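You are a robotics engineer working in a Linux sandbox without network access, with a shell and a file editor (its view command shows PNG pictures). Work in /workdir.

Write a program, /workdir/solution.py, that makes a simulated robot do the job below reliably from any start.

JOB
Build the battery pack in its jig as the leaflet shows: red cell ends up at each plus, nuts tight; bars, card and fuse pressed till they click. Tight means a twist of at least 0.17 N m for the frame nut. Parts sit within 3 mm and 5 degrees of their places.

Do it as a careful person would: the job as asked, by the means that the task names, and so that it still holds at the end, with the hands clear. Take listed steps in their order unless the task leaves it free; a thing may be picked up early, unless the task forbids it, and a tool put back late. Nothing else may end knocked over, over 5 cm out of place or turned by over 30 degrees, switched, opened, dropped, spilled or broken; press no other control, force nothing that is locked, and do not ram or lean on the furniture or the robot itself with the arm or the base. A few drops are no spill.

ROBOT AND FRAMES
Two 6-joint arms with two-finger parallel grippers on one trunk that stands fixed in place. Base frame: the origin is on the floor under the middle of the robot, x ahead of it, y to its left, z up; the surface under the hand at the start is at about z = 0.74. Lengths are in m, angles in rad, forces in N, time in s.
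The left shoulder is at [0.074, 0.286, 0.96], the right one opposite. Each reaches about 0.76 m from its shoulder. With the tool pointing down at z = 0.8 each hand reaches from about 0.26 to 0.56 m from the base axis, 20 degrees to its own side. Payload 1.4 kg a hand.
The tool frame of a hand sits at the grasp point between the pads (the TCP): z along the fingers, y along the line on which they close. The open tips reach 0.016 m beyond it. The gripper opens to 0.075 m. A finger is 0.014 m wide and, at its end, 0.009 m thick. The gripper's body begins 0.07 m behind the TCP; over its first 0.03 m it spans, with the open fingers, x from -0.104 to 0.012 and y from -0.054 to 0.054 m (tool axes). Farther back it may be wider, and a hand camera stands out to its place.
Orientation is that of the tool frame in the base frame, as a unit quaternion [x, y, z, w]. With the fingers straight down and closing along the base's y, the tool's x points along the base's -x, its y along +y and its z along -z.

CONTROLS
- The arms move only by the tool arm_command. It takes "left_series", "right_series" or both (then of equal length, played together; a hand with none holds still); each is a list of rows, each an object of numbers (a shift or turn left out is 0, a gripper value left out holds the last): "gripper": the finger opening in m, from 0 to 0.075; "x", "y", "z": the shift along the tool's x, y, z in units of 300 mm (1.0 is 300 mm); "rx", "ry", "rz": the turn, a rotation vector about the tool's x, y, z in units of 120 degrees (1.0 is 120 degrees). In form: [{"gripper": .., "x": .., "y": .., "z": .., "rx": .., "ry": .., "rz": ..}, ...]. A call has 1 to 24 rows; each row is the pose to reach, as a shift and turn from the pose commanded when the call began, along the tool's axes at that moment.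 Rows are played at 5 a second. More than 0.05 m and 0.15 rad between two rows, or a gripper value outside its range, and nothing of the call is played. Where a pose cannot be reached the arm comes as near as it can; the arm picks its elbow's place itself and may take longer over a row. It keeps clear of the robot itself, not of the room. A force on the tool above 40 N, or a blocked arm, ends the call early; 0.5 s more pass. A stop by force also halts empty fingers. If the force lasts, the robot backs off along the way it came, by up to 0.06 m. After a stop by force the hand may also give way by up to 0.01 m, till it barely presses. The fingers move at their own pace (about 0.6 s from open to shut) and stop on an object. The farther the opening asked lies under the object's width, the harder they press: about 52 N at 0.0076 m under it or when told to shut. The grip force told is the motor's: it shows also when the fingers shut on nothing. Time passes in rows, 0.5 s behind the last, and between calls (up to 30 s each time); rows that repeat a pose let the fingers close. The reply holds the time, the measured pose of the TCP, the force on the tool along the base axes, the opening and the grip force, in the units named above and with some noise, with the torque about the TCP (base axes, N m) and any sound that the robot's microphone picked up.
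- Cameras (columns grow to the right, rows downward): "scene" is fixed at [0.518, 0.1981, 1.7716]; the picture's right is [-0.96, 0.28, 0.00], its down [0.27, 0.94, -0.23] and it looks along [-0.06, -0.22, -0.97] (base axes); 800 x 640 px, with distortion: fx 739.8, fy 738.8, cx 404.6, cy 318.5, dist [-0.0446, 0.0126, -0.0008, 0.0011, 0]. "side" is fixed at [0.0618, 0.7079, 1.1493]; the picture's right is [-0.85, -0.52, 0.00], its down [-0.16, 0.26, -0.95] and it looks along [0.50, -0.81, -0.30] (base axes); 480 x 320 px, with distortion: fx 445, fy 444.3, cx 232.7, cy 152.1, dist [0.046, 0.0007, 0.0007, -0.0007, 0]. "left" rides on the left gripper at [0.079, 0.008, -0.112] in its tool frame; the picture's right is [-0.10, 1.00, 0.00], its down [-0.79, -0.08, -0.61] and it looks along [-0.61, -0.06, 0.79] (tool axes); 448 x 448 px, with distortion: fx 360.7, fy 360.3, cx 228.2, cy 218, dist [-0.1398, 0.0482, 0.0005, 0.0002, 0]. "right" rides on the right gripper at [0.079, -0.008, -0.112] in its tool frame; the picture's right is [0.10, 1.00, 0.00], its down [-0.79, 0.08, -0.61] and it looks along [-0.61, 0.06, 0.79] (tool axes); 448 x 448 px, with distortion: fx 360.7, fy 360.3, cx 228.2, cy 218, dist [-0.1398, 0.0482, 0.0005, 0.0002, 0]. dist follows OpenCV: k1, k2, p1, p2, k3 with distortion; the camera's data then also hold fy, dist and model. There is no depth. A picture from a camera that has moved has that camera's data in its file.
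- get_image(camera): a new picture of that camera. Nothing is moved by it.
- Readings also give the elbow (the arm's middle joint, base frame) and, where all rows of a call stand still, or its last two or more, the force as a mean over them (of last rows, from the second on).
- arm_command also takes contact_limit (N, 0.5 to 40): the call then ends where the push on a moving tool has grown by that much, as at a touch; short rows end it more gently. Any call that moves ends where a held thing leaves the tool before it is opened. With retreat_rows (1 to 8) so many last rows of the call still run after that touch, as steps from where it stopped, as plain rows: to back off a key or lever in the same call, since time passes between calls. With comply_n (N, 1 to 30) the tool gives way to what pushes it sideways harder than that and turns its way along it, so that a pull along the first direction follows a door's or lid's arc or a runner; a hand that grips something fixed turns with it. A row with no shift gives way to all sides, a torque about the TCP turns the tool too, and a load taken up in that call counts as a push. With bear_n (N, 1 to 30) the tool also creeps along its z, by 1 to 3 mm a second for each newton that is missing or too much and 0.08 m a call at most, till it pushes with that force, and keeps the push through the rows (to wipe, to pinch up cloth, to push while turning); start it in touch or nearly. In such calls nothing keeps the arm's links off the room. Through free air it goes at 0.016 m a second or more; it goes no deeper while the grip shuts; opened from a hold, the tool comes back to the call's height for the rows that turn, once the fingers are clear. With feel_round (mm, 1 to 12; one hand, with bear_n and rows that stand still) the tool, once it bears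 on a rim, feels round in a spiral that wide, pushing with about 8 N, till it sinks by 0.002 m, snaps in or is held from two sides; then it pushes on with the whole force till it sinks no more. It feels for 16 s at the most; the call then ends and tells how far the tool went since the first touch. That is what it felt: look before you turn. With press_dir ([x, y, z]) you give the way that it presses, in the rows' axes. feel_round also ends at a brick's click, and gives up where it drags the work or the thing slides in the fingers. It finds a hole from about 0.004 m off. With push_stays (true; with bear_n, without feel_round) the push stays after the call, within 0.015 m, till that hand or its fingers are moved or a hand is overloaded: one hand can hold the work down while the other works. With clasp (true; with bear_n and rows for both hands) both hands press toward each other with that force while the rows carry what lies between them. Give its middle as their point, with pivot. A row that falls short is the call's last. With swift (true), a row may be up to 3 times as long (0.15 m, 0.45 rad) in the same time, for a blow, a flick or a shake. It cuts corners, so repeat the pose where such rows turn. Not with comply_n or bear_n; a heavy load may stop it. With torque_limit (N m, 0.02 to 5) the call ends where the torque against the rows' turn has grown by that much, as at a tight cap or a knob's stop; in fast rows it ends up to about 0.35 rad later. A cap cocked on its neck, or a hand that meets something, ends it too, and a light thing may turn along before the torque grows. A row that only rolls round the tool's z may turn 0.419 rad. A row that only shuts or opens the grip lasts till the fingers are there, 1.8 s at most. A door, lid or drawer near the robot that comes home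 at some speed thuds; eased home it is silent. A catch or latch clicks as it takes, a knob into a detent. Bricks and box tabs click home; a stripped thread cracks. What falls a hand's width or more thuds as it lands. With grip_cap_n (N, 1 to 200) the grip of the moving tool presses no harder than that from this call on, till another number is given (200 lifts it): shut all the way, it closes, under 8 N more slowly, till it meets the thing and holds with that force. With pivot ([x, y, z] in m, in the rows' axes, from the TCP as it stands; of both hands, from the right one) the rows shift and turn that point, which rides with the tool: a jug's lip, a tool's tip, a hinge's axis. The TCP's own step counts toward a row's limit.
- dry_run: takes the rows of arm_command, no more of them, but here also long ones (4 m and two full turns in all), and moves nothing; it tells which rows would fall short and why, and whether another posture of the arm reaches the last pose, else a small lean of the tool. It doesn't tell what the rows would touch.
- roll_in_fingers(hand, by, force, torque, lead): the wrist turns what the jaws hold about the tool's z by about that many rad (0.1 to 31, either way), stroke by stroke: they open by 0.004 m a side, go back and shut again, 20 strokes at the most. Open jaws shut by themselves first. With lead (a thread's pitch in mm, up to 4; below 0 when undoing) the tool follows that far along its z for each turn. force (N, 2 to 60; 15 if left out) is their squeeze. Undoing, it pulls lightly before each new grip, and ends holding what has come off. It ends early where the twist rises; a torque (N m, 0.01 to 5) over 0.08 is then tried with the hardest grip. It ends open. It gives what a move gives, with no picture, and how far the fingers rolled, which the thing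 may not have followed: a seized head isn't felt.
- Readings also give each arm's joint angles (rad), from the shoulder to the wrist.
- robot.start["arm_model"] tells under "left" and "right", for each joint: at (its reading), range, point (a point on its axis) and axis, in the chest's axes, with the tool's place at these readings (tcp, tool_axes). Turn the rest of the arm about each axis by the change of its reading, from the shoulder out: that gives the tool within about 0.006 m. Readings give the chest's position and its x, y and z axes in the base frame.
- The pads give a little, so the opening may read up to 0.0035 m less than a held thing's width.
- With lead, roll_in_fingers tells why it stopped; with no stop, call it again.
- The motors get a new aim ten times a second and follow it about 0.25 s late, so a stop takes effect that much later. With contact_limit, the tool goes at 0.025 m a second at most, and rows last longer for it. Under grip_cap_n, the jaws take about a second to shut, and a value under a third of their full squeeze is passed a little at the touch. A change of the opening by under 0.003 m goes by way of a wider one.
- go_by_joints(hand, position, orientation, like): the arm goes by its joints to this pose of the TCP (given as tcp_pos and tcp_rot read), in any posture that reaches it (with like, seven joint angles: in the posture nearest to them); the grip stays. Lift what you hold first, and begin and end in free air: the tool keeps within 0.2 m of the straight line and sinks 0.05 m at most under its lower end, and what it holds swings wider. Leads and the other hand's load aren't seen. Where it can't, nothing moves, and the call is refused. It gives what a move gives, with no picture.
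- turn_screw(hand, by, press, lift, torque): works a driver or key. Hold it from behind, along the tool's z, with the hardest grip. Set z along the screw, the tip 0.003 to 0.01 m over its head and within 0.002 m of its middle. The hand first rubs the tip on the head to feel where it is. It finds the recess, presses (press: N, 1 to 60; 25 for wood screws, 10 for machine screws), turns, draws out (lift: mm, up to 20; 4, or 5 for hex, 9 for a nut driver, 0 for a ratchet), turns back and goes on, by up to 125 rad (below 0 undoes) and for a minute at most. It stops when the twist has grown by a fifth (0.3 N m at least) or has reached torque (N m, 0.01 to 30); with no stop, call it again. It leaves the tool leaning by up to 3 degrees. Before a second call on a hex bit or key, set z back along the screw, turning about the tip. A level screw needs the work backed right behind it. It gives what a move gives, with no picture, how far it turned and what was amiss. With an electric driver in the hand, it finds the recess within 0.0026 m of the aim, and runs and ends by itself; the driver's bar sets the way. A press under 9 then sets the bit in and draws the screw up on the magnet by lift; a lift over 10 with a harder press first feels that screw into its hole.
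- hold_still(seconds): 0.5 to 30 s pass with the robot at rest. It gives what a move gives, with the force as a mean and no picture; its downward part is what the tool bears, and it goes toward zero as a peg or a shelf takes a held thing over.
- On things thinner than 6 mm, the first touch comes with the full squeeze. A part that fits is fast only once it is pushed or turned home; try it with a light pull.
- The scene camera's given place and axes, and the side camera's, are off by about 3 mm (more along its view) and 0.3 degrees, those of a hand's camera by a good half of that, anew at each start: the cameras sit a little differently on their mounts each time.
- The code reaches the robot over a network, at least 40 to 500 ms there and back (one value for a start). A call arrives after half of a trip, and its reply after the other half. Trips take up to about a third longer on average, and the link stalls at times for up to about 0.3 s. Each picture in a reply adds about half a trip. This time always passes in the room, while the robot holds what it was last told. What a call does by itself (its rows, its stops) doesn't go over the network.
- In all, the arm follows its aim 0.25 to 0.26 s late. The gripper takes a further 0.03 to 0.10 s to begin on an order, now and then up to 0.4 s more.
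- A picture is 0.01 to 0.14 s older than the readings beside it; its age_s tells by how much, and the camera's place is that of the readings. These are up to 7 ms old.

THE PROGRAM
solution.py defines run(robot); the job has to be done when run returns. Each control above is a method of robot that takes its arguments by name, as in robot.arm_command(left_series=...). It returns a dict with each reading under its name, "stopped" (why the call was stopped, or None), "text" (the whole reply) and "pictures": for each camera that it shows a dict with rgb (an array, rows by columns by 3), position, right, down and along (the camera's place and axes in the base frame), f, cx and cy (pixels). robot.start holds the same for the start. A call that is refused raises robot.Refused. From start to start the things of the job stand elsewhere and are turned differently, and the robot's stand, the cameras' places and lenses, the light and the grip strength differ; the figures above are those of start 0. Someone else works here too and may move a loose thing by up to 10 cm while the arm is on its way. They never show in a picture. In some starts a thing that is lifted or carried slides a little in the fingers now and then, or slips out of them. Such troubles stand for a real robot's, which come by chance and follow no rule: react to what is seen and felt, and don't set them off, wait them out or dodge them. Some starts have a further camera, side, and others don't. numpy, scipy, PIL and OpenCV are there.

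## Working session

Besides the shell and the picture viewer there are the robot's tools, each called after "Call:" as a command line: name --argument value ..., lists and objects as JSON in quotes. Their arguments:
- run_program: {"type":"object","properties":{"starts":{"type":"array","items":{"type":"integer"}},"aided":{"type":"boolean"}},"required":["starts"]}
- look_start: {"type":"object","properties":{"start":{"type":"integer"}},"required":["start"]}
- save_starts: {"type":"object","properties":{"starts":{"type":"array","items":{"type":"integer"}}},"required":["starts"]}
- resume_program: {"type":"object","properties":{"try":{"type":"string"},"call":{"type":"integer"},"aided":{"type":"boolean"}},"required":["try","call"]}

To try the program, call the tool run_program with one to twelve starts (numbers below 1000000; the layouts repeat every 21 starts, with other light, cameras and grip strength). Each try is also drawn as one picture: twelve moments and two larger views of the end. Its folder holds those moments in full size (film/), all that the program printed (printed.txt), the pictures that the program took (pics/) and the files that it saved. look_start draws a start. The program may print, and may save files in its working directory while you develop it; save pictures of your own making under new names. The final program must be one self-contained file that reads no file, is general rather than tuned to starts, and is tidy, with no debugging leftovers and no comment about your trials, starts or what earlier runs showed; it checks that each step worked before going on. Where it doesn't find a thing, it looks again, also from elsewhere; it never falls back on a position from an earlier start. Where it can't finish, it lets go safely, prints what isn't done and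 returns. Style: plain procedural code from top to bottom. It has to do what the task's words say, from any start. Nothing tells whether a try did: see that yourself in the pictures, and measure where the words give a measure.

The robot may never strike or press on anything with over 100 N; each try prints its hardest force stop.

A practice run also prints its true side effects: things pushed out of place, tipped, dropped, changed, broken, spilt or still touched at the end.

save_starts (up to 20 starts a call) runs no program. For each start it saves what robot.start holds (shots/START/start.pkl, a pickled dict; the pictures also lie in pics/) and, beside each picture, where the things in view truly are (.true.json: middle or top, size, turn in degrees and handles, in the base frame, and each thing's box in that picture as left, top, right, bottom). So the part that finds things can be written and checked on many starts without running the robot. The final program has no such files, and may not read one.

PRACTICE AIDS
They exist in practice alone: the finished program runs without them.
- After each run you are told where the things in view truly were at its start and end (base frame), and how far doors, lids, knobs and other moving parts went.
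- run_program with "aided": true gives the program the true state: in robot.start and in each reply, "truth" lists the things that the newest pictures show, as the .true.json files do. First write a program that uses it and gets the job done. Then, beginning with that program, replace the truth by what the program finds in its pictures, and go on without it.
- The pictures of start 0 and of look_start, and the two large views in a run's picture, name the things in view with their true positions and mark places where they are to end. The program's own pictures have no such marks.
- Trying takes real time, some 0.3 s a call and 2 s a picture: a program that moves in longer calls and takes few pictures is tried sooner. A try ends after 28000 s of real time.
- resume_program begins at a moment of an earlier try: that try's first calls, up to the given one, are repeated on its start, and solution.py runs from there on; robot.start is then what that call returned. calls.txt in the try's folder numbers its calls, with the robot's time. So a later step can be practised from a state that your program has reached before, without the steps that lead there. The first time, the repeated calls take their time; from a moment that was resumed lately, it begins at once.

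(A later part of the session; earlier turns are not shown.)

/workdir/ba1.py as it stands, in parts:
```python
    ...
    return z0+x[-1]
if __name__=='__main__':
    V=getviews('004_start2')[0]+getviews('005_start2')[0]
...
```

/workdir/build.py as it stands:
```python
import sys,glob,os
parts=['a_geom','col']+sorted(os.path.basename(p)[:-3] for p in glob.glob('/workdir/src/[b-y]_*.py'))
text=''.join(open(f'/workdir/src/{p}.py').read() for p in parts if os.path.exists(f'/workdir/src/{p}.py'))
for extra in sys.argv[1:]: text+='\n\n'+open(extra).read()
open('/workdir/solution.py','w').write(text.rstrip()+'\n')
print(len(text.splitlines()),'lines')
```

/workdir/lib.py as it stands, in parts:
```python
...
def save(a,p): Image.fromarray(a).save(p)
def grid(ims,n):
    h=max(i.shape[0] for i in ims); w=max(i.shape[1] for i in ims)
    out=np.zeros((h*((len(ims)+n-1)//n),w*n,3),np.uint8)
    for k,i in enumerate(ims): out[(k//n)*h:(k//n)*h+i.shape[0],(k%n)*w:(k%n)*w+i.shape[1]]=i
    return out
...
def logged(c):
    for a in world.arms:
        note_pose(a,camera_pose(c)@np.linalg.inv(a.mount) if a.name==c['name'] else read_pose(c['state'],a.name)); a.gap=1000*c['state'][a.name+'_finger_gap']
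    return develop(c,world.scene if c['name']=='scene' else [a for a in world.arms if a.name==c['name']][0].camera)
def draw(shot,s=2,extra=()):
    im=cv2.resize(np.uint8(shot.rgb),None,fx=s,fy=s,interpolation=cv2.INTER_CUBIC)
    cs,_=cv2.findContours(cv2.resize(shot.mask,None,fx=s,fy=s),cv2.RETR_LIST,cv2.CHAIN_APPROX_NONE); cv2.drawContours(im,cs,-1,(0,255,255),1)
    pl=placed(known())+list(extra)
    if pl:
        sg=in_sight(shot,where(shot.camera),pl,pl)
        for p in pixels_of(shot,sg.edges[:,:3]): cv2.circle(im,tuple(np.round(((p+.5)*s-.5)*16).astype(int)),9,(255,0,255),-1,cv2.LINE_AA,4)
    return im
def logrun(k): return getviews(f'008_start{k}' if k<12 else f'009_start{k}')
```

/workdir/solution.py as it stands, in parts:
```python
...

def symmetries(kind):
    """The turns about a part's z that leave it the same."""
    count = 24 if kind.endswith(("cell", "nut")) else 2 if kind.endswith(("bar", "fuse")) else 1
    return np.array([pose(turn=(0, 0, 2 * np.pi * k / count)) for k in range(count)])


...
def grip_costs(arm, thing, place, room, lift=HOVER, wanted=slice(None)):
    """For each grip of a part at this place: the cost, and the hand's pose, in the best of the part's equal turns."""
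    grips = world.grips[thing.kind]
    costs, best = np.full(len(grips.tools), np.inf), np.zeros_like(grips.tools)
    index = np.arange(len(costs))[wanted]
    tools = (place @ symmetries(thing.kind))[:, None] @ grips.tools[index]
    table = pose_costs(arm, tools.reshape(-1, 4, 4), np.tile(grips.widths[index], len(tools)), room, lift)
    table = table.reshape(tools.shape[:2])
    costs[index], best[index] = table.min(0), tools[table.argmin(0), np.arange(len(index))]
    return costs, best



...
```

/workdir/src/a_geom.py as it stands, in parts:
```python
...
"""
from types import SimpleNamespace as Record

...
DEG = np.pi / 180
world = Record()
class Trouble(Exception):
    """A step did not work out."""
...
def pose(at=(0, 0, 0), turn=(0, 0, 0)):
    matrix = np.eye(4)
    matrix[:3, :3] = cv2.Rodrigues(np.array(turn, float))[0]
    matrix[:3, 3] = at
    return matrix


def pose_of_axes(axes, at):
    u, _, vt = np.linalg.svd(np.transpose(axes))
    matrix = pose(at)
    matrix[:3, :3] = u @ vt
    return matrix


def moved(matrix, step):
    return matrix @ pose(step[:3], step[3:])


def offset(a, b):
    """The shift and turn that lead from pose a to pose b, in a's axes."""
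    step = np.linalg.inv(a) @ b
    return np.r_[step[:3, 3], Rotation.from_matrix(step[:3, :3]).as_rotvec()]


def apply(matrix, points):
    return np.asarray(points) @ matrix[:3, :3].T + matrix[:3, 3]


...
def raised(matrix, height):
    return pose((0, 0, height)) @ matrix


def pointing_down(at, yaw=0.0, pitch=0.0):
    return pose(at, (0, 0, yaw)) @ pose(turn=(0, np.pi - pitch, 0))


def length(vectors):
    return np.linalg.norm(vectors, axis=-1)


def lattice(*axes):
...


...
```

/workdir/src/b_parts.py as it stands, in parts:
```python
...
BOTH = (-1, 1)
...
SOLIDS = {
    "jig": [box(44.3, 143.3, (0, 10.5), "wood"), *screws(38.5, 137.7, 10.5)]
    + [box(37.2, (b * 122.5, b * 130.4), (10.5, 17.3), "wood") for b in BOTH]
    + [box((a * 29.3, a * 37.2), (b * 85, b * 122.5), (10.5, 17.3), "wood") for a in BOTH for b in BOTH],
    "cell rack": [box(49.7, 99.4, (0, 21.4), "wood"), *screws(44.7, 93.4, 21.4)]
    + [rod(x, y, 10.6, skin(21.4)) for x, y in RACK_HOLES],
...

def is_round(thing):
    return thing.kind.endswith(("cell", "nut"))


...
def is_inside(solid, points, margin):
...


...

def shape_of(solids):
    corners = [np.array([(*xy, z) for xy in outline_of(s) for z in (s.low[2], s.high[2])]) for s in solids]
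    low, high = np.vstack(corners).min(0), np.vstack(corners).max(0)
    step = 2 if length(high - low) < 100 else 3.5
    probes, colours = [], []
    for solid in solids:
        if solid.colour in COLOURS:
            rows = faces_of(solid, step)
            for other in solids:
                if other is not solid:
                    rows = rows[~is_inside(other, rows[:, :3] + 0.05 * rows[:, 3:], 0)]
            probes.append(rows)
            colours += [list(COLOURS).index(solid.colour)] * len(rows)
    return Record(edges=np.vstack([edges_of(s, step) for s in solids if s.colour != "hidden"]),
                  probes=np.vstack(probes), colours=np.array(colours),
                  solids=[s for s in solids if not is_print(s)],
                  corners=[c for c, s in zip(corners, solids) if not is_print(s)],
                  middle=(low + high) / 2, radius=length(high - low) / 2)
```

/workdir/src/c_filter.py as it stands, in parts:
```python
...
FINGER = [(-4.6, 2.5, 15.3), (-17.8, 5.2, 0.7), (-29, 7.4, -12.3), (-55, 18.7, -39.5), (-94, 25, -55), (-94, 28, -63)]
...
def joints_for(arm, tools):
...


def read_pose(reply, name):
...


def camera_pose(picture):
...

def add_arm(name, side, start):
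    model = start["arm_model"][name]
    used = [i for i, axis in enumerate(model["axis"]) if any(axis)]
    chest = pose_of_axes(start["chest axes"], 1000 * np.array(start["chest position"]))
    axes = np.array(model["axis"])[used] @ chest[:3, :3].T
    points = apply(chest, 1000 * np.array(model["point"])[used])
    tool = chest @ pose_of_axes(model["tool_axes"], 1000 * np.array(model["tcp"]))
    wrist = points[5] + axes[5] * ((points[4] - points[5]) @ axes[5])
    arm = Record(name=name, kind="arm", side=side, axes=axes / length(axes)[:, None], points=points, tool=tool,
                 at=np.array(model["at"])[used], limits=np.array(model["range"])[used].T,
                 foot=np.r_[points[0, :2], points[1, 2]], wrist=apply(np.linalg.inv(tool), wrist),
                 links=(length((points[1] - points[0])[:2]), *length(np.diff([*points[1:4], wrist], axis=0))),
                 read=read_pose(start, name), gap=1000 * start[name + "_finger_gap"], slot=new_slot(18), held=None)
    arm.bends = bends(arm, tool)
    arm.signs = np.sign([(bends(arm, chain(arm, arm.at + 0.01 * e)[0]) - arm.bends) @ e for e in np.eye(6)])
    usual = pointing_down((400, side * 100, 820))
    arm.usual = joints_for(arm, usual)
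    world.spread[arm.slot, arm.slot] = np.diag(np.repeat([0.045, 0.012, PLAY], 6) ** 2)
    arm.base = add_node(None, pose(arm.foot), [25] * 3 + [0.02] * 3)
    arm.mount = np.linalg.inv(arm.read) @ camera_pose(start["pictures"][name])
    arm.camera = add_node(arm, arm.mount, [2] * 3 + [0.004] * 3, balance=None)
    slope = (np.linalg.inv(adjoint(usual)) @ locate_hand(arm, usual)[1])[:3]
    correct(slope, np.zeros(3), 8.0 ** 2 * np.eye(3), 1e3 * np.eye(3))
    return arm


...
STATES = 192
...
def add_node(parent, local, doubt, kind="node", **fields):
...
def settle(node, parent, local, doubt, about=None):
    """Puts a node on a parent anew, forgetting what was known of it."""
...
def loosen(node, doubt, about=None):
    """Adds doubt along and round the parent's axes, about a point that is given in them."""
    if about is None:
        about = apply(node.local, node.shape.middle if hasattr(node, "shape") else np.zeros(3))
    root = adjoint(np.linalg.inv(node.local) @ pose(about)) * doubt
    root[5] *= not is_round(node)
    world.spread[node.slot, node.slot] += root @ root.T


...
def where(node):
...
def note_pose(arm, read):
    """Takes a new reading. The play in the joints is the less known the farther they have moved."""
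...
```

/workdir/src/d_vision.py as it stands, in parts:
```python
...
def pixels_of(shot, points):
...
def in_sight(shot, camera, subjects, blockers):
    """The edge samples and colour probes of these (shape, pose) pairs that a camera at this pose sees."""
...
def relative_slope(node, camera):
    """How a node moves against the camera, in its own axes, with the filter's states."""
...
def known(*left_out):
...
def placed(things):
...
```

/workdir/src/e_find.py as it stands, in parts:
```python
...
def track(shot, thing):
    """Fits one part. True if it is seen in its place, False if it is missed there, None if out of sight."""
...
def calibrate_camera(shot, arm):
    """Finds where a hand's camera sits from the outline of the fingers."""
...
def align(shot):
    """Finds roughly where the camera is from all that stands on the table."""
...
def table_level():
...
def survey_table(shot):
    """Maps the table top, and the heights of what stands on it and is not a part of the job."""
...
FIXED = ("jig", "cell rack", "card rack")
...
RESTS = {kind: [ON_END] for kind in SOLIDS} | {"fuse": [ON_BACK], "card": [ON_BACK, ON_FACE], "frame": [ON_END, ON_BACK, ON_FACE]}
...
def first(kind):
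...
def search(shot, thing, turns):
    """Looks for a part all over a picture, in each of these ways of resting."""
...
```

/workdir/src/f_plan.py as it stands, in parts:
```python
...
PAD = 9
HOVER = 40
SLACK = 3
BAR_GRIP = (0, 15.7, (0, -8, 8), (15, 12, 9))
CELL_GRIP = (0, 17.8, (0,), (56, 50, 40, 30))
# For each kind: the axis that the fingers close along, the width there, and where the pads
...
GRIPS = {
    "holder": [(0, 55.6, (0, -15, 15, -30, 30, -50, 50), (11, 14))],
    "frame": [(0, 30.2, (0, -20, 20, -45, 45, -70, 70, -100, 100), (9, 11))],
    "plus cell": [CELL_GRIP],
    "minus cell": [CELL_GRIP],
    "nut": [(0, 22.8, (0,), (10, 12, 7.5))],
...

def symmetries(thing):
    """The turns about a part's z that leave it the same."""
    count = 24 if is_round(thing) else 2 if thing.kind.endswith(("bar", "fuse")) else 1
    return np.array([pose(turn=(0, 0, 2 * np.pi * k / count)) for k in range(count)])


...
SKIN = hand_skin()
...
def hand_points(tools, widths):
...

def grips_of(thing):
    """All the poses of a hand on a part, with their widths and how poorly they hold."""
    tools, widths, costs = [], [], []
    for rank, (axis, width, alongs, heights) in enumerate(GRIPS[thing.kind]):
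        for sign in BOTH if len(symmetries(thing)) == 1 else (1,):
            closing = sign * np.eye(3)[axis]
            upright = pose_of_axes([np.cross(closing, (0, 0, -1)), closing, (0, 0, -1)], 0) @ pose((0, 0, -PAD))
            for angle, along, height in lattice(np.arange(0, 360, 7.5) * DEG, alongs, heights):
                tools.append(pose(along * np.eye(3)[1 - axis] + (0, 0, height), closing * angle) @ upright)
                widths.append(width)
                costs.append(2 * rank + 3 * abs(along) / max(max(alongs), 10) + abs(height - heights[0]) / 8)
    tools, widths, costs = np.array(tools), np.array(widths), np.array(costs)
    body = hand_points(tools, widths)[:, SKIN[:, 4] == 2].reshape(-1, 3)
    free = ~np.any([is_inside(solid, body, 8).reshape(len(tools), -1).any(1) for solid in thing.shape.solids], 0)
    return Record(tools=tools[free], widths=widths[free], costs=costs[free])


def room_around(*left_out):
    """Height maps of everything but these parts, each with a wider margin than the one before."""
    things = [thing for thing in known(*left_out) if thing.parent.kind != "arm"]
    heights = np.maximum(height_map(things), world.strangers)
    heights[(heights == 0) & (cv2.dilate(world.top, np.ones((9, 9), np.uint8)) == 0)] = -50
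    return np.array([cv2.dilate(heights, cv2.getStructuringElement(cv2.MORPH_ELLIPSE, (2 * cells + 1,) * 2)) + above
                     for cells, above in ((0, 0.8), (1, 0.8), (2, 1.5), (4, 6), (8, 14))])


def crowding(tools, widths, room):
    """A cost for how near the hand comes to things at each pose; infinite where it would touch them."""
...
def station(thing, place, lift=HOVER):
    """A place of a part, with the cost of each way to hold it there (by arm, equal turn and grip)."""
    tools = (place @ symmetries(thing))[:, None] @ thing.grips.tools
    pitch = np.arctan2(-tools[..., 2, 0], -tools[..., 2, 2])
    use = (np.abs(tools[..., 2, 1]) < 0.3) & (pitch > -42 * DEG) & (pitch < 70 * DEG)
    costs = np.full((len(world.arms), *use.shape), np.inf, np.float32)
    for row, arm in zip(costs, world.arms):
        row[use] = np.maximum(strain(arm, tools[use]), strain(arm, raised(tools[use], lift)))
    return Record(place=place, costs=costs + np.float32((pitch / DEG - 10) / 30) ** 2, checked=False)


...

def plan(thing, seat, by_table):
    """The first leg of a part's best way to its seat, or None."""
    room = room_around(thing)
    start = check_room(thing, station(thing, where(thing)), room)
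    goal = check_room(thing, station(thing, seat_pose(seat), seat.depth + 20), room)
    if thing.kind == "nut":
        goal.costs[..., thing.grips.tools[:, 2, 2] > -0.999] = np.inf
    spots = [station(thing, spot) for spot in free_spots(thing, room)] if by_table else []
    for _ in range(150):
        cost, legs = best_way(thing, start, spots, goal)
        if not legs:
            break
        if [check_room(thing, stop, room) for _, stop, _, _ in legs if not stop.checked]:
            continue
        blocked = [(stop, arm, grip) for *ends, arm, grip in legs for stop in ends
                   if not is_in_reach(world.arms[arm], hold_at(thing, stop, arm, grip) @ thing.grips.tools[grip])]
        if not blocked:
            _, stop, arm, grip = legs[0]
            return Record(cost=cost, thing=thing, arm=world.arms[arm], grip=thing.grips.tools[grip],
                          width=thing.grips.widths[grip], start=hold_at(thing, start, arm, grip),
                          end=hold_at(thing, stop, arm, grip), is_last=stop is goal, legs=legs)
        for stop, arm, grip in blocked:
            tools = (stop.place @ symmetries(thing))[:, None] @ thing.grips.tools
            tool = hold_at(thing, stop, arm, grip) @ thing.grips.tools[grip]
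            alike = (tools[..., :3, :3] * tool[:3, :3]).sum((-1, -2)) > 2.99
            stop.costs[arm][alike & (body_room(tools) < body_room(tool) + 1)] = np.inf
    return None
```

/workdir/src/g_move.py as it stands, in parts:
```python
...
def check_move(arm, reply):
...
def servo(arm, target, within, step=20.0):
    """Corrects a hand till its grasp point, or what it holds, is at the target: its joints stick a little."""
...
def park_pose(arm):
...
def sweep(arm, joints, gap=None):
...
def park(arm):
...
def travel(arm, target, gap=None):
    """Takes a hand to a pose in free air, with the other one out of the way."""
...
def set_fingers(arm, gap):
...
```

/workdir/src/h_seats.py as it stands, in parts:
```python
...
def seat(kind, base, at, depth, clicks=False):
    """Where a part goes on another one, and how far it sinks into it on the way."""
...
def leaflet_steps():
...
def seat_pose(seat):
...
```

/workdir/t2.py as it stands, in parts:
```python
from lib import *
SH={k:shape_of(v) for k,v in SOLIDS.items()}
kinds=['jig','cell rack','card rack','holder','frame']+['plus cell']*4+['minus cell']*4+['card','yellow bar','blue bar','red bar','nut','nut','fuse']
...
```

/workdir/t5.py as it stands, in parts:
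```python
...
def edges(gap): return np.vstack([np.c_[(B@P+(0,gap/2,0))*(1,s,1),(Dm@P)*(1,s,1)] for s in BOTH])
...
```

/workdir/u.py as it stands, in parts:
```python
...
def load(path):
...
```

```bash
cd /workdir; python - <<'E'
p='/workdir/src/a_geom.py'; s=open(p).read()
s=s.replace("from types import","from functools import cache\nfrom types import")
open(p,'w').write(s)
p='/workdir/src/b_parts.py'; s=open(p).read()
s=s.replace('''def is_round(thing):
    return thing.kind.endswith(("cell", "nut"))''','''def is_round(kind):
    return kind.endswith(("cell", "nut"))''')
s=s.replace('''def shape_of(solids):
''','''@cache
def shape_of(kind):
    solids = SOLIDS[kind]
''')
open(p,'w').write(s)
p='/workdir/src/c_filter.py'; s=open(p).read()
s=s.replace("is_round(node)","is_round(node.kind)")
open(p,'w').write(s)
p='/workdir/src/e_find.py'; s=open(p).read()
s=s.replace("is_round(thing)","is_round(thing.kind)")
open(p,'w').write(s)
p='/workdir/src/f_plan.py'; s=open(p).read()
s=s.replace('''def symmetries(thing):
    """The turns about a part's z that leave it the same."""
    count = 24 if is_round(thing) else 2 if thing.kind.endswith(("bar", "fuse")) else 1''','''@cache
def symmetries(kind):
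    """The turns about a part's z that leave it the same."""
    count = 24 if is_round(kind) else 2 if kind.endswith(("bar", "fuse")) else 1''')
a=s.index("def grips_of"); b=s.index("def room_around")
s=s[:a]+'''@cache
def grips_of(kind, askew):
    """All the poses of a hand on a part, with their widths and how poorly they hold.
    Those that are askew reach farther, but only serve to fetch the part."""
    leans = [(0, 0), *lattice(np.array([-12, -7, 7, 12]) * DEG, (0, 1.5))] if askew else [(0, 0)]
    rows = []
    for rank, (axis, width, alongs, heights) in enumerate(GRIPS[kind]):
        for sign in BOTH if len(symmetries(kind)) == 1 else (1,):
            closing = sign * np.eye(3)[axis]
            upright = pose_of_axes([np.cross(closing, (0, 0, -1)), closing, (0, 0, -1)], 0)
            for angle, along, height in lattice(np.arange(0, 360, 7.5) * DEG, alongs, heights):
                pads = pose(along * np.eye(3)[1 - axis] + (0, 0, height), closing * angle) @ upright
                cost = 2 * rank + 3 * abs(along) / max(max(alongs), 10) + abs(height - heights[0]) / 8
                rows += [(pads @ pose(turn=(lean, 0, 0)) @ pose((0, 0, -PAD - back)), width, cost + 25 * abs(lean), lean)
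                         for lean, back in leans if not lean or round(angle / DEG) % 15 == 0]
    tools, widths, costs, leans = map(np.array, zip(*rows))
    body = hand_points(tools, widths)[:, SKIN[:, 4] == 2].reshape(-1, 3)
    free = ~np.any([is_inside(solid, body, 8).reshape(len(tools), -1).any(1) for solid in shape_of(kind).solids], 0)
    return Record(tools=tools[free], widths=widths[free], costs=np.float32(costs[free]), askew=leans[free] != 0)


'''+s[b:]
s=s.replace("symmetries(thing)","symmetries(thing.kind)").replace("is_round(thing)","is_round(thing.kind)")
s=s.replace('''    use = (np.abs(tools[..., 2, 1]) < 0.3) & (pitch > -42 * DEG) & (pitch < 70 * DEG)
''','''    tips = tools[..., 2, 3] + FINGER[0][2] * tools[..., 2, 2] + np.abs(tools[..., 2, 1]) * thing.grips.widths / 2
    use = (np.abs(tools[..., 2, 1]) < 0.3) & (pitch > -42 * DEG) & (pitch < 70 * DEG)
    use &= tips < apply(place, thing.shape.corners[0])[:, 2].max() - 2
''')
s=s.replace('''def plan(thing, seat, by_table):
    """The first leg of a part's best way to its seat, or None."""
    room = room_around(thing)
''','''def plan(thing, seat, by_table, askew):
    """The first leg of a part's best way to its seat, or None."""
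    thing.grips, room = grips_of(thing.kind, askew), room_around(thing)
''')
s=s.replace('''    if thing.kind == "nut":
        goal.costs[..., thing.grips.tools[:, 2, 2] > -0.999] = np.inf
''','''    goal.costs[..., thing.grips.askew | ((thing.grips.tools[:, 2, 2] > -0.999) & (thing.kind == "nut"))] = np.inf
''')
s+='''

def choose_leg(things, seat):
    """The best next move toward a seat of any of these parts; the wider searches are made only where needed."""
    legs = []
    for by_table, askew, enough in ((False, False, 11), (True, False, np.inf), (True, True, np.inf)):
        legs += filter(None, (plan(thing, seat, by_table, askew) for thing in things))
        if any(leg.cost < enough for leg in legs):
            return min(legs, key=lambda leg: leg.cost)
    raise Trouble(f"no grasp takes the {seat.kind} to its place")
'''
open(p,'w').write(s)
E
sed -i 's/SH={k:shape_of(v) for k,v in SOLIDS.items()}/SH={k:shape_of(k) for k in SOLIDS}/' t2.py
cat > p1.py <<'E'
from lib import *
class Rb:
    def dry_run(self,**k): return {'text':'every row'}
for k in map(int,sys.argv[1:]):
    world.__dict__.update(pickle.load(open(f'v/w{k}.pkl','rb'))); world.robot=Rb()
    done=[]; out=[]; t0=time.time()
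    for s in leaflet_steps():
        c=[t for t in known(*done) if t.kind==s.kind]
        if not c: out.append(s.kind+' MISSING'); continue
        try:
            p=choose_leg(c,s); t=p.thing
            pit=lambda M:round(np.arctan2(-M[2,0],-M[2,2])/DEG)
            if p.cost>4: out.append(f"{s.kind} {''.join('LR'[l[2]] for l in p.legs)} {p.cost:.0f} p{pit(p.start@p.grip)}/{pit(p.end@p.grip)}"+(f" roll{(p.start@p.grip)[2,1]*57:.0f}" if abs((p.start@p.grip)[2,1])>.08 else ''))
        except Trouble: out.append(s.kind+' NOPLAN '+str(where(c[0])[:2,3].round())); t=c[0]
        done.append(t); settle(t,first(s.base),s.local,np.zeros(6))
    print(k,where(first('jig'))[:2,3].round(),f'{time.time()-t0:.0f}s',' | '.join(out),flush=True)
E
(OMP_NUM_THREADS=1 timeout 550 python p1.py 0 1 2 3 4 5 6 7 8 9 > v/o1.txt 2>&1 &  OMP_NUM_THREADS=1 timeout 550 python p1.py 10 11 12 13 14 15 16 17 18 19 > v/o2.txt 2>&1; wait); cat v/o1.txt v/o2.txt
```

```text
0 [418. -68.] 7s frame LL 19 p45/45 roll5 | fuse RR 16 p0/0
1 [365.   5.] 6s plus cell MISSING | fuse NOPLAN [ 603. -247.]
2 [371.  81.] 7s fuse RR 16 p8/8
3 [384. -71.] 5s fuse NOPLAN [ 755. -285.]
4 [371. -12.] 20s frame R 8 p45/45 | nut LR 8 p7/8 | fuse NOPLAN [ 615. -270.]
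5 [376. -98.] 4s frame R 6 p-7/-7 | yellow bar RR 16 p53/52 | red bar LL 11 p45/45 | fuse R 9 p-23/67
6 [ 364. -108.] 4s frame LR 18 p45/45 roll5 | nut LR 8 p8/8 | blue bar R 9 p-8/-7 | red bar L 6 p15/15 | fuse R 8 p-30/60
7 [371. -14.] 6s frame L 5 p37/38 | nut LR 9 p15/15 | blue bar R 9 p-23/-23 | yellow bar RR 13 p45/45 | fuse RR 16 p0/0
8 [ 321. -131.] 4s card R 6 p34/38 | fuse R 12 p-30/60
9 [375.  62.] 5s fuse RR 17 p15/15
10 [367. -48.] 6s fuse RR 15 p7/8
11 [364.  -6.] 6s frame L 5 p37/38 | nut LR 8 p8/8 | fuse RR 17 p8/8
12 [ 421. -129.] 4s frame L 9 p45/45 | red bar R 6 p8/7 | fuse RR 15 p15/15
13 [ 373. -153.] 4s frame R 5 p38/38 | blue bar RR 11 p30/30 | card MISSING | fuse RR 17 p15/15
14 [ 317. -140.] 6s frame R 4 p0/0 | nut LR 8 p15/15 | card MISSING | fuse RL 22 p23/22
15 [419.  20.] 7s frame LL 15 p30/30 roll6 | nut LR 10 p30/30 | fuse RR 15 p7/8
16 [370.  60.] 6s red bar L 6 p-8/-7 | fuse LL 16 p8/8
17 [364.  -2.] 7s frame L 5 p37/38 | yellow bar NOPLAN [ 576. -276.] | fuse RR 16 p7/8
18 [415. -29.] 5s frame L 5 p45/45 | nut LR 10 p30/30 | fuse RR 18 p15/15
19 [370. -70.] 6s yellow bar RR 9 p30/30 | fuse RR 16 p8/8
```

```bash
cd /workdir; cat > p2.py <<'E'
from lib import *
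ims=[]
for k in map(int,sys.argv[1:]):
    world.__dict__.update(pickle.load(open(f'v/w{k}.pkl','rb')))
    V,s=logrun(k); shot=logged(V[0]); im=draw(shot,2)
    p=pixels_of(shot,where(first('fuse'))[:3,3])*2; cv2.circle(im,tuple(p.astype(int)),35,(255,255,0),2)
    c=(pixels_of(shot,where(first('card rack'))[:3,3])*2).astype(int); x,y=max(0,c[0]-400),max(0,c[1]-300)
    ims.append(im[y:y+700,x:x+800])
save(grid(ims,2),'v/a.png')
E
OMP_NUM_THREADS=1 python p2.py 1 3 4 17
```

```text
(no output)
```

View /workdir/v/a.png

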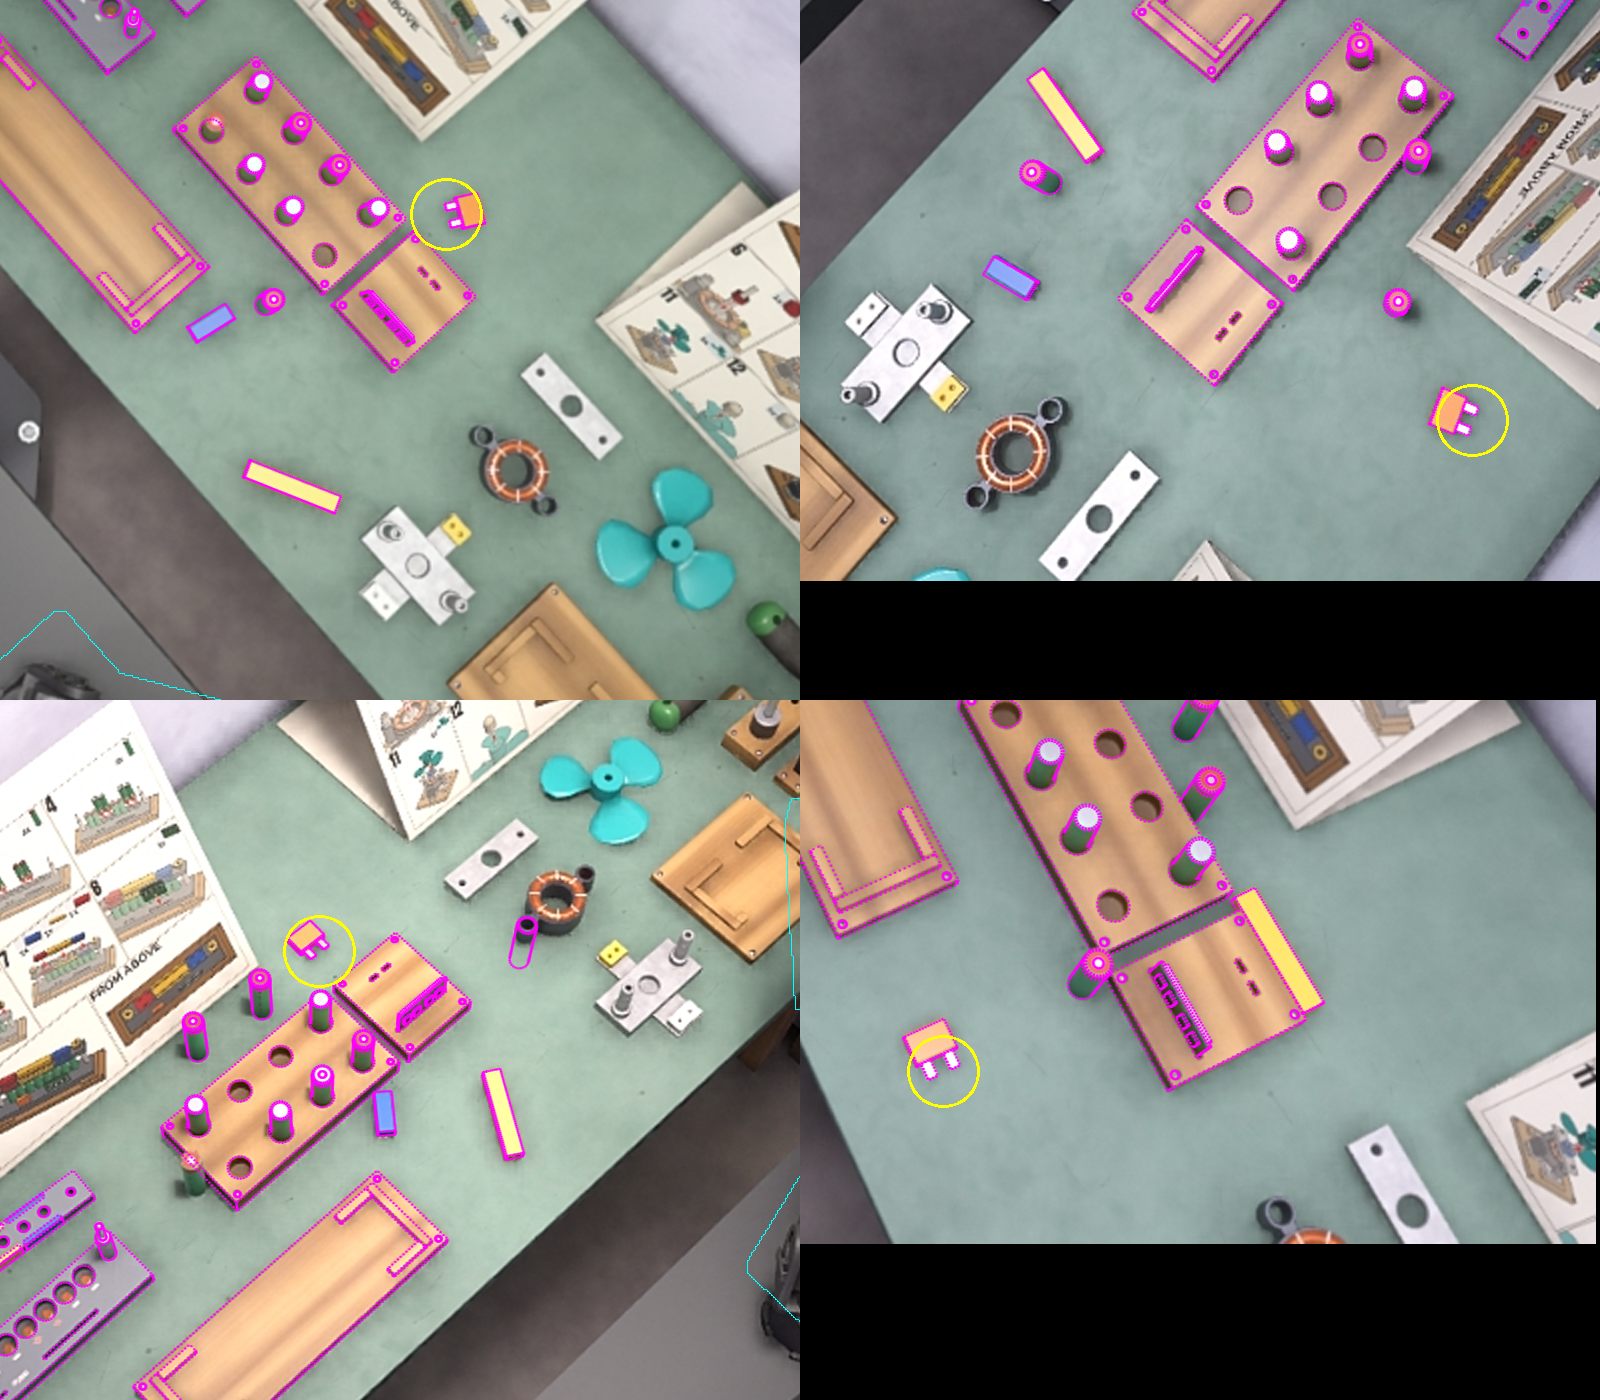

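```bash
cd /workdir; sed -i 's/CELL_GRIP = (0, 17.8, (0,), (56, 50, 40, 30))/CELL_GRIP = (0, 17.8, (0,), (56, 50, 42))/' src/f_plan.py
cat > src/i_look.py <<'E'

# ---------------------------------------------------------------- looking

NUDGED = [2.5, 2.5, 0.1, 0.002, 0.002, 0.08]
SLID = [2, 0.1, 2, 0.004, 0.07, 0.004]


def follow(shot, thing):
    """Tracks a part; one that is missed in its place is sought a little way round."""
    thing.seen = track(shot, thing)
    if thing.seen is False and thing.kind not in FIXED:
        before = world.spread.copy()
        loosen(thing, 2 * np.array(SLID if thing.parent.kind == "arm" else NUDGED))
        thing.seen = track(shot, thing) or False
        if not thing.seen:
            world.spread = before


def look(arm):
    """Takes a picture with a hand's camera, and fits all that it shows."""
    picture = world.robot.get_image(camera=arm.name)["pictures"][arm.name]
    note_pose(arm, camera_pose(picture) @ np.linalg.inv(arm.mount))
    shot = develop(picture, arm.camera)
    if arm.gap > 25 and not arm.held:
        calibrate_camera(shot, arm)
    slope = relative_slope(first("jig"), arm.camera)[:3]
    if np.trace(slope @ world.spread @ slope.T) > 4 ** 2:
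        align(shot)
    for thing in known():
        follow(shot, thing)
    return shot


def look_from_above():
    for arm in world.arms:
        park(arm)
    return develop(world.robot.get_image(camera="scene")["pictures"]["scene"], world.scene)


def survey():
    """Checks all parts in the scene camera's picture, and finds those that are not where they were."""
    shot = look_from_above()
    for thing in known():
        follow(shot, thing)
        thing.found = thing.seen is not False or thing.kind in FIXED
    for thing in world.things:
        if not thing.found:
            search(shot, thing, RESTS[thing.kind])
    survey_table(shot)


def set_up(robot):
    world.__dict__.update(robot=robot, state=np.zeros(STATES), spread=np.zeros((STATES, STATES)), used=0, nodes=[],
                          top=None, strangers=0, seats=leaflet_steps())
    world.table = add_node(None, pose((0, 0, 740)), [0, 0, 10, 0, 0, 0])
    world.scene = add_node(None, camera_pose(robot.start["pictures"]["scene"]), [3, 3, 5] + [0.005] * 3, balance=None)
    world.arms = [add_arm("left", 1, robot.start), add_arm("right", -1, robot.start)]
    kinds = sorted([*FIXED, *(seat.kind for seat in world.seats)], key=lambda kind: -shape_of(kind).radius)
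    world.things = [add_node(world.table, np.eye(4), np.zeros(6), kind=kind, shape=shape_of(kind), found=False)
                    for kind in sorted(kinds, key=lambda kind: kind not in FIXED)]
    for arm in world.arms:
        sweep(arm, np.linspace(joints_for(arm, arm.read), joints_for(arm, park_pose(arm)), 40), 75)
    shot = look_from_above()
    survey_table(shot)
    world.strangers *= 0
    for thing in world.things:
        search(shot, thing, RESTS[thing.kind][:thing.kind != "card"])
    survey_table(shot)


def get_bearings():
    """Lets each hand look at the table from a few sides, which tells how far off its readings are."""
    x, y, _ = where(first("jig"))[:3, 3]
    for arm in world.arms:
        for ahead, aside, height, yaw, pitch in ((0, 130, 220, -20, 0), (60, 100, 160, -80, 20), (40, 150, 140, 45, 5)):
            at = (min(x, 380) + ahead, y / 2 + arm.side * aside, table_level() + height)
            travel(arm, pointing_down(at, arm.side * yaw * DEG, pitch * DEG))
            look(arm)
E
cat > src/j_skills.py <<'E'

# ---------------------------------------------------------------- handling a part

def pick(leg):
    arm, thing = leg.arm, leg.thing
    grip = np.linalg.inv(where(thing)) @ leg.start @ leg.grip
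    tool, wider = where(thing) @ grip, np.array([8, 4, 0])
    costs = crowding(np.array([tool] * 3), leg.width + wider, room_around(thing))
    gap = leg.width + 2 * SLACK + wider[np.minimum(costs, 9).argmin()]
    travel(arm, raised(tool, HOVER), gap)
    loosen(thing, NUDGED if thing.parent is world.table else np.multiply(NUDGED, 0.2))
    look(arm)
    shift = offset(tool, where(thing) @ grip)
    if not thing.seen or length(shift[:3]) > 10 or length(shift[3:]) > 0.2:
        raise Trouble(f"the {thing.kind} is not where it was")
    servo(arm, raised(where(thing) @ grip, 20), 1)
    look(arm)
    servo(arm, where(thing) @ grip, 0.6)
    miss = offset(where(thing) @ grip, where(arm))
    set_fingers(arm, 0)
    if abs(arm.gap + 1.5 - leg.width) > 3.5:
        set_fingers(arm, gap)
        raise Trouble(f"the fingers missed the {thing.kind}")
    settle(thing, arm, np.linalg.inv(moved(grip, miss * (1, 0, 1, 0, 1, 0))), [0.5, 0.15, 0.5, 0.01, 0.02, 0.01], (0, 0, PAD))
    arm.held, thing.width = thing, leg.width
    check_move(arm, go(arm, raised(where(arm), HOVER), 15))


def line_up(arm, base, local, depth):
    """Brings the held part to just over its place on a base, going by the hand's camera."""
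    thing = arm.held

    def hand(height):
        return raised(where(base) @ local, height) @ np.linalg.inv(thing.local)

    travel(arm, hand(depth + 20))
    loosen(thing, SLID, (0, 0, PAD))
    look(arm)
    servo(arm, hand(depth + 4), 0.7)
    loosen(thing, np.multiply(SLID, 0.3), (0, 0, PAD))
    look(arm)
    if not thing.seen:
        raise Trouble(f"the {thing.kind} is not seen in the fingers")
    servo(arm, hand(depth + 2), 0.25)
    return hand


def let_go(arm, base):
    thing, arm.held = arm.held, None
    place = where(thing)
    settle(thing, base, np.linalg.inv(where(base)) @ place, [0.7, 0.7, 0.7, 0.02, 0.02, 0.02])
    set_fingers(arm, thing.width + 2 * SLACK)
    check_move(arm, go(arm, raised(where(arm), HOVER), 15))


def put_down(leg):
    arm = leg.arm
    hand = line_up(arm, world.table, np.linalg.inv(where(world.table)) @ leg.end, 0)
    servo(arm, hand(0), 0.7)
    let_go(arm, world.table)
    look(arm)


def height_over(arm, target):
    return where(arm)[2, 3] - target[2, 3]


def insert(leg, seat):
    arm, base = leg.arm, first(seat.base)
    hand = line_up(arm, base, np.linalg.inv(leg.base) @ leg.end, seat.depth)
    go(arm, hand(seat.depth - 4), 2)
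    print("   entered", height_over(arm, hand(seat.depth)))
    go(arm, hand(-2), 4)
    print("   down", height_over(arm, hand(0)), offset(seat_pose(seat), where(leg.thing))[:3])
    look(arm)
    let_go(arm, base)
    look(arm)
    print("   seated", offset(seat_pose(seat), where(leg.thing))[:3])


def fill_seat(seat):
    for _ in range(4):
        leg = choose_leg([thing for thing in known(*(other.thing for other in world.seats)) if thing.kind == seat.kind], seat)
        leg.base = where(first(seat.base))
        pick(leg)
        if leg.is_last:
            insert(leg, seat)
            seat.thing = leg.thing
            return
        put_down(leg)
E
cat > dev/hooks.py <<'E'
import pickle,os,time,traceback
from PIL import Image
np.set_printoptions(linewidth=200,suppress=True,precision=2)
D=Record(n=0,t=0,t0=time.time(),pics=0)
def fmt(v): return '['+' '.join(f'{x:.1f}' for x in v)+']'
def six(v): return fmt(np.asarray(v)*[1,1,1,57.3,57.3,57.3])
class Spy:
    def __init__(s,r): s.r=r; s.start=r.start; s.Refused=r.Refused
    def __getattr__(s,name):
        f=getattr(s.r,name)
        def g(**k):
            r=f(**k); D.n+=1
            if 'time' in r:
                D.t=r['time']; h=k.get('hand') or ('left' if 'left_series' in k else 'right'); rows=k.get(h+'_series',[])
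                std=('time','left','right','chest')
                extra=[l for l in r['text'].split('\n') if not l.startswith(std) or 'hand' in l[:12]]
                last=[rows[-1].get(c,0)*300 for c in 'xyz'] if rows else []
                a=[x for x in world.arms if x.name==h][0]
                print(f"  {D.n} t{D.t:.0f} {name[:4]} {h[0]} n{len(rows)} d{fmt(a.read[:3,:3]@last) if rows else ''} got{fmt(read_pose(r,h)[:3,3]-a.read[:3,3])} F{fmt(r[h+'_wrist_force'])} gap{r[h+'_finger_gap']*1000:.1f}",{a:b for a,b in k.items() if 'series' not in a} or '',r['stopped'] or '',*extra)
            elif name=='dry_run': print(' ',D.n,'dry',r['text'][:100])
            return r
        return g
def draw(shot,s=2):
    im=cv2.resize(np.uint8(shot.rgb),None,fx=s,fy=s,interpolation=cv2.INTER_CUBIC)
    pl=placed(known())
    if pl:
        sg=in_sight(shot,where(shot.camera),pl,pl)
        for p in pixels_of(shot,sg.edges[:,:3]): cv2.circle(im,tuple(np.round(((p+.5)*s-.5)*16).astype(int)),9,(255,0,255),-1,cv2.LINE_AA,4)
    return im
def state():
    return {k:v for k,v in world.__dict__.items() if k not in('robot','last')}
def slim():
    for t in world.things: t.__dict__.pop('grips',None); t.__dict__.pop('result',None)
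def checkpoint(extra=None):
    slim(); pickle.dump((state(),D.n,extra),open(f'ck{D.n:04d}.pkl','wb')); print('CHECKPOINT',D.n,f'real {time.time()-D.t0:.0f}s')
_develop=develop
def develop(picture,camera):
    shapes=[t.__dict__.pop('shape') for t in world.things]; slim()
    pickle.dump((picture,camera,state()),open(f'p{D.n:04d}.pkl','wb'))
    for t,s in zip(world.things,shapes): t.shape=s
    return _develop(picture,camera)
_look=look
def look(arm):
    before=where(arm); loc=[t.local for t in world.things]
    shot=_look(arm); out=[]
    for t,l in zip(world.things,loc):
        if t.found and t.seen is not None:
            d=offset(l,t.local); big=length(d[:3])>.4 or t is arm.held
            if big or not t.seen: out.append(f"{t.kind}{'' if t.seen else '!!'} {t.result.support:.2f}/{t.result.colour:.2f}"+(six(d) if big else '') if t.result else t.kind+'!!none')
    print(f'  {D.n} look {arm.name[0]} hand',six(offset(before,where(arm))),' '.join(out))
    return shot
_pick=pick
def pick(leg):
    pit=lambda M:round(np.arctan2(-M[2,0],-M[2,2])/DEG)
    print(f"PICK {leg.thing.kind} {leg.arm.name} at{fmt(leg.start[:3,3])} cost {leg.cost:.1f} legs {len(leg.legs)} pitch {pit(leg.start@leg.grip)}/{pit(leg.end@leg.grip)} pad{fmt(apply(leg.grip,(0,0,PAD)))}")
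    return _pick(leg)
def restore(robot,path):
    st,D.n,extra=pickle.load(open(path,'rb')); world.__dict__.update(st); world.robot=robot
    for t in world.things: t.shape=shape_of(t.kind)
    for s,n in zip(world.seats,leaflet_steps()): s.__dict__.update({k:v for k,v in n.__dict__.items() if k!='thing'})
    return extra
E
cat > dev/run1.py <<'E'
def run(robot):
    robot=Spy(robot)
    set_up(robot); get_bearings()
    print([(t.kind,t.found) for t in world.things if not t.found])
    for seat in world.seats[:5]:
        checkpoint(); fill_seat(seat)
    checkpoint()
E
cat > sh.py <<'E'
# usage: sh.py run n1 n2 ... : replays the looks and draws overlays (prefix r: raw)
from lib import *
def load(run,n):
    pic,cam,st=pickle.load(open(f'/workdir/runs/{run}/p{n:04d}.pkl','rb')); world.__dict__.update(st)
    for t in world.things: t.shape=shape_of(t.kind)
    return pic,cam
def relook(run,n):
    pic,cam=load(run,n)
    class Rb:
        def get_image(s,camera): return {'pictures':{camera:pic}}
    world.robot=Rb()
    return look(cam.parent) if cam.parent else develop(pic,cam)
if __name__=='__main__':
    ims=[]
    for a in sys.argv[2:]:
        shot=relook(sys.argv[1],int(a.lstrip('r'))); s=2 if shot.camera.parent else 1
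        im=cv2.resize(np.uint8(shot.rgb),None,fx=s,fy=s,interpolation=cv2.INTER_CUBIC) if a[0]=='r' else draw(shot,s)
        if len(sys.argv)>6: im=cv2.resize(im,None,fx=.7,fy=.7,interpolation=cv2.INTER_AREA)
        cv2.putText(im,a,(5,25),0,.8,(255,255,0),2); ims.append(im)
    save(grid(ims,2 if len(ims)<5 else 3),'/workdir/v/a.png')
E
python build.py dev/hooks.py dev/run1.py
```

```text
1553 lines
```

Call:
run_program --starts '[2]'

```text
start 2: the program crashed; ended at 178 s after 119 calls; force stops 1, the hardest at 40 N; side effects: pack cell1 is still touched; picture: runs/011_start2/film.png
truly, at the start (base frame, m): 
truly, at the end (base frame, m): 
-0.0] 
  111 t165 arm_ r n1 d[0.5 -0.2 -17.0] got[0.4 0.9 -12.5] F[-1.4 -0.7 1.2] gap31.6  
  112 t166 arm_ r n1 d[0.0 -1.1 -4.5] got[0.4 -1.7 -8.0] F[-5.2 -2.4 0.5] gap31.6  
  113 t166 arm_ r n1 d[-0.3 0.4 2.4] got[-1.2 0.0 -0.3] F[3.0 0.7 -0.6] gap31.6  
  114 t167 arm_ r n1 d[0.5 0.4 2.6] got[1.8 0.9 3.8] F[0.7 1.0 -0.8] gap31.6  
  115 t168 arm_ r n1 d[-0.7 -0.2 -0.1] got[-1.5 -0.6 -1.2] F[0.9 1.3 0.1] gap31.6  
  116 t169 arm_ r n1 d[0.3 0.2 0.8] got[1.1 0.4 1.9] F[-0.8 -0.9 -0.8] gap31.6  
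  117 t170 arm_ r n3 d[-0.0 -0.0 0.0] got[-0.5 0.7 0.0] F[-0.2 -0.4 0.4] gap16.4  
  118 t172 arm_ r n3 d[-0.6 -0.3 40.0] got[-1.1 0.2 39.5] F[1.9 0.2 -1.9] gap16.4  
  119 t178 arm_ r n24 d[-118.1 132.8 48.2] got[-75.5 155.4 29.6] F[-0.3 -0.3 -0.5] gap16.4  stopped in row 24 (right hand): the force on the tool passed its limit at 40 N (the readings are from after the stop); the commanded pose is now the measured one stops so far: 1, the hardest at 40 N stopped in row 24 (right hand): the force on the tool passed its limit at 40 N (the readings are from after the stop); the commanded pose is now the measured one
Traceback (most recent call last):
  File "solution.py", line 1552, in run
    checkpoint(); fill_seat(seat)
                  ~~~~~~~~~^^^^^^
  File "solution.py", line 1478, in fill_seat
    insert(leg, seat)
    ~~~~~~^^^^^^^^^^^
  File "solution.py", line 1461, in insert
    hand = line_up(arm, base, np.linalg.inv(leg.base) @ leg.end, seat.depth)
  File "solution.py", line 1427, in line_up
    travel(arm, hand(depth + 20))
    ~~~~~~^^^^^^^^^^^^^^^^^^^^^^^
  File "solution.py", line 1287, in travel
    sweep(arm, route(arm, target), gap)
    ~~~~~^^^^^^^^^^^^^^^^^^^^^^^^^^^^^^
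  File "solution.py", line 1274, in sweep
    check_move(arm, play(arm, spaced(arm, joints, *((28, 0.11) if arm.held else (40, 0.125))), gap))
    ~~~~~~~~~~^^^^^^^^^^^^^^^^^^^^^^^^^^^^^^^^^^^^^^^^^^^^^^^^^^^^^^^^^^^^^^^^^^^^^^^^^^^^^^^^^^^^^^
  File "solution.py", line 1214, in check_move
    raise Trouble(f"the {arm.name} arm was stopped: {reply['stopped']}")
<run_path>.Trouble: the right arm was stopped: stopped in row 24 (right hand): the force on the tool passed its limit at 40 N (the readings are from after the stop); the commanded pose is now the measured one
```

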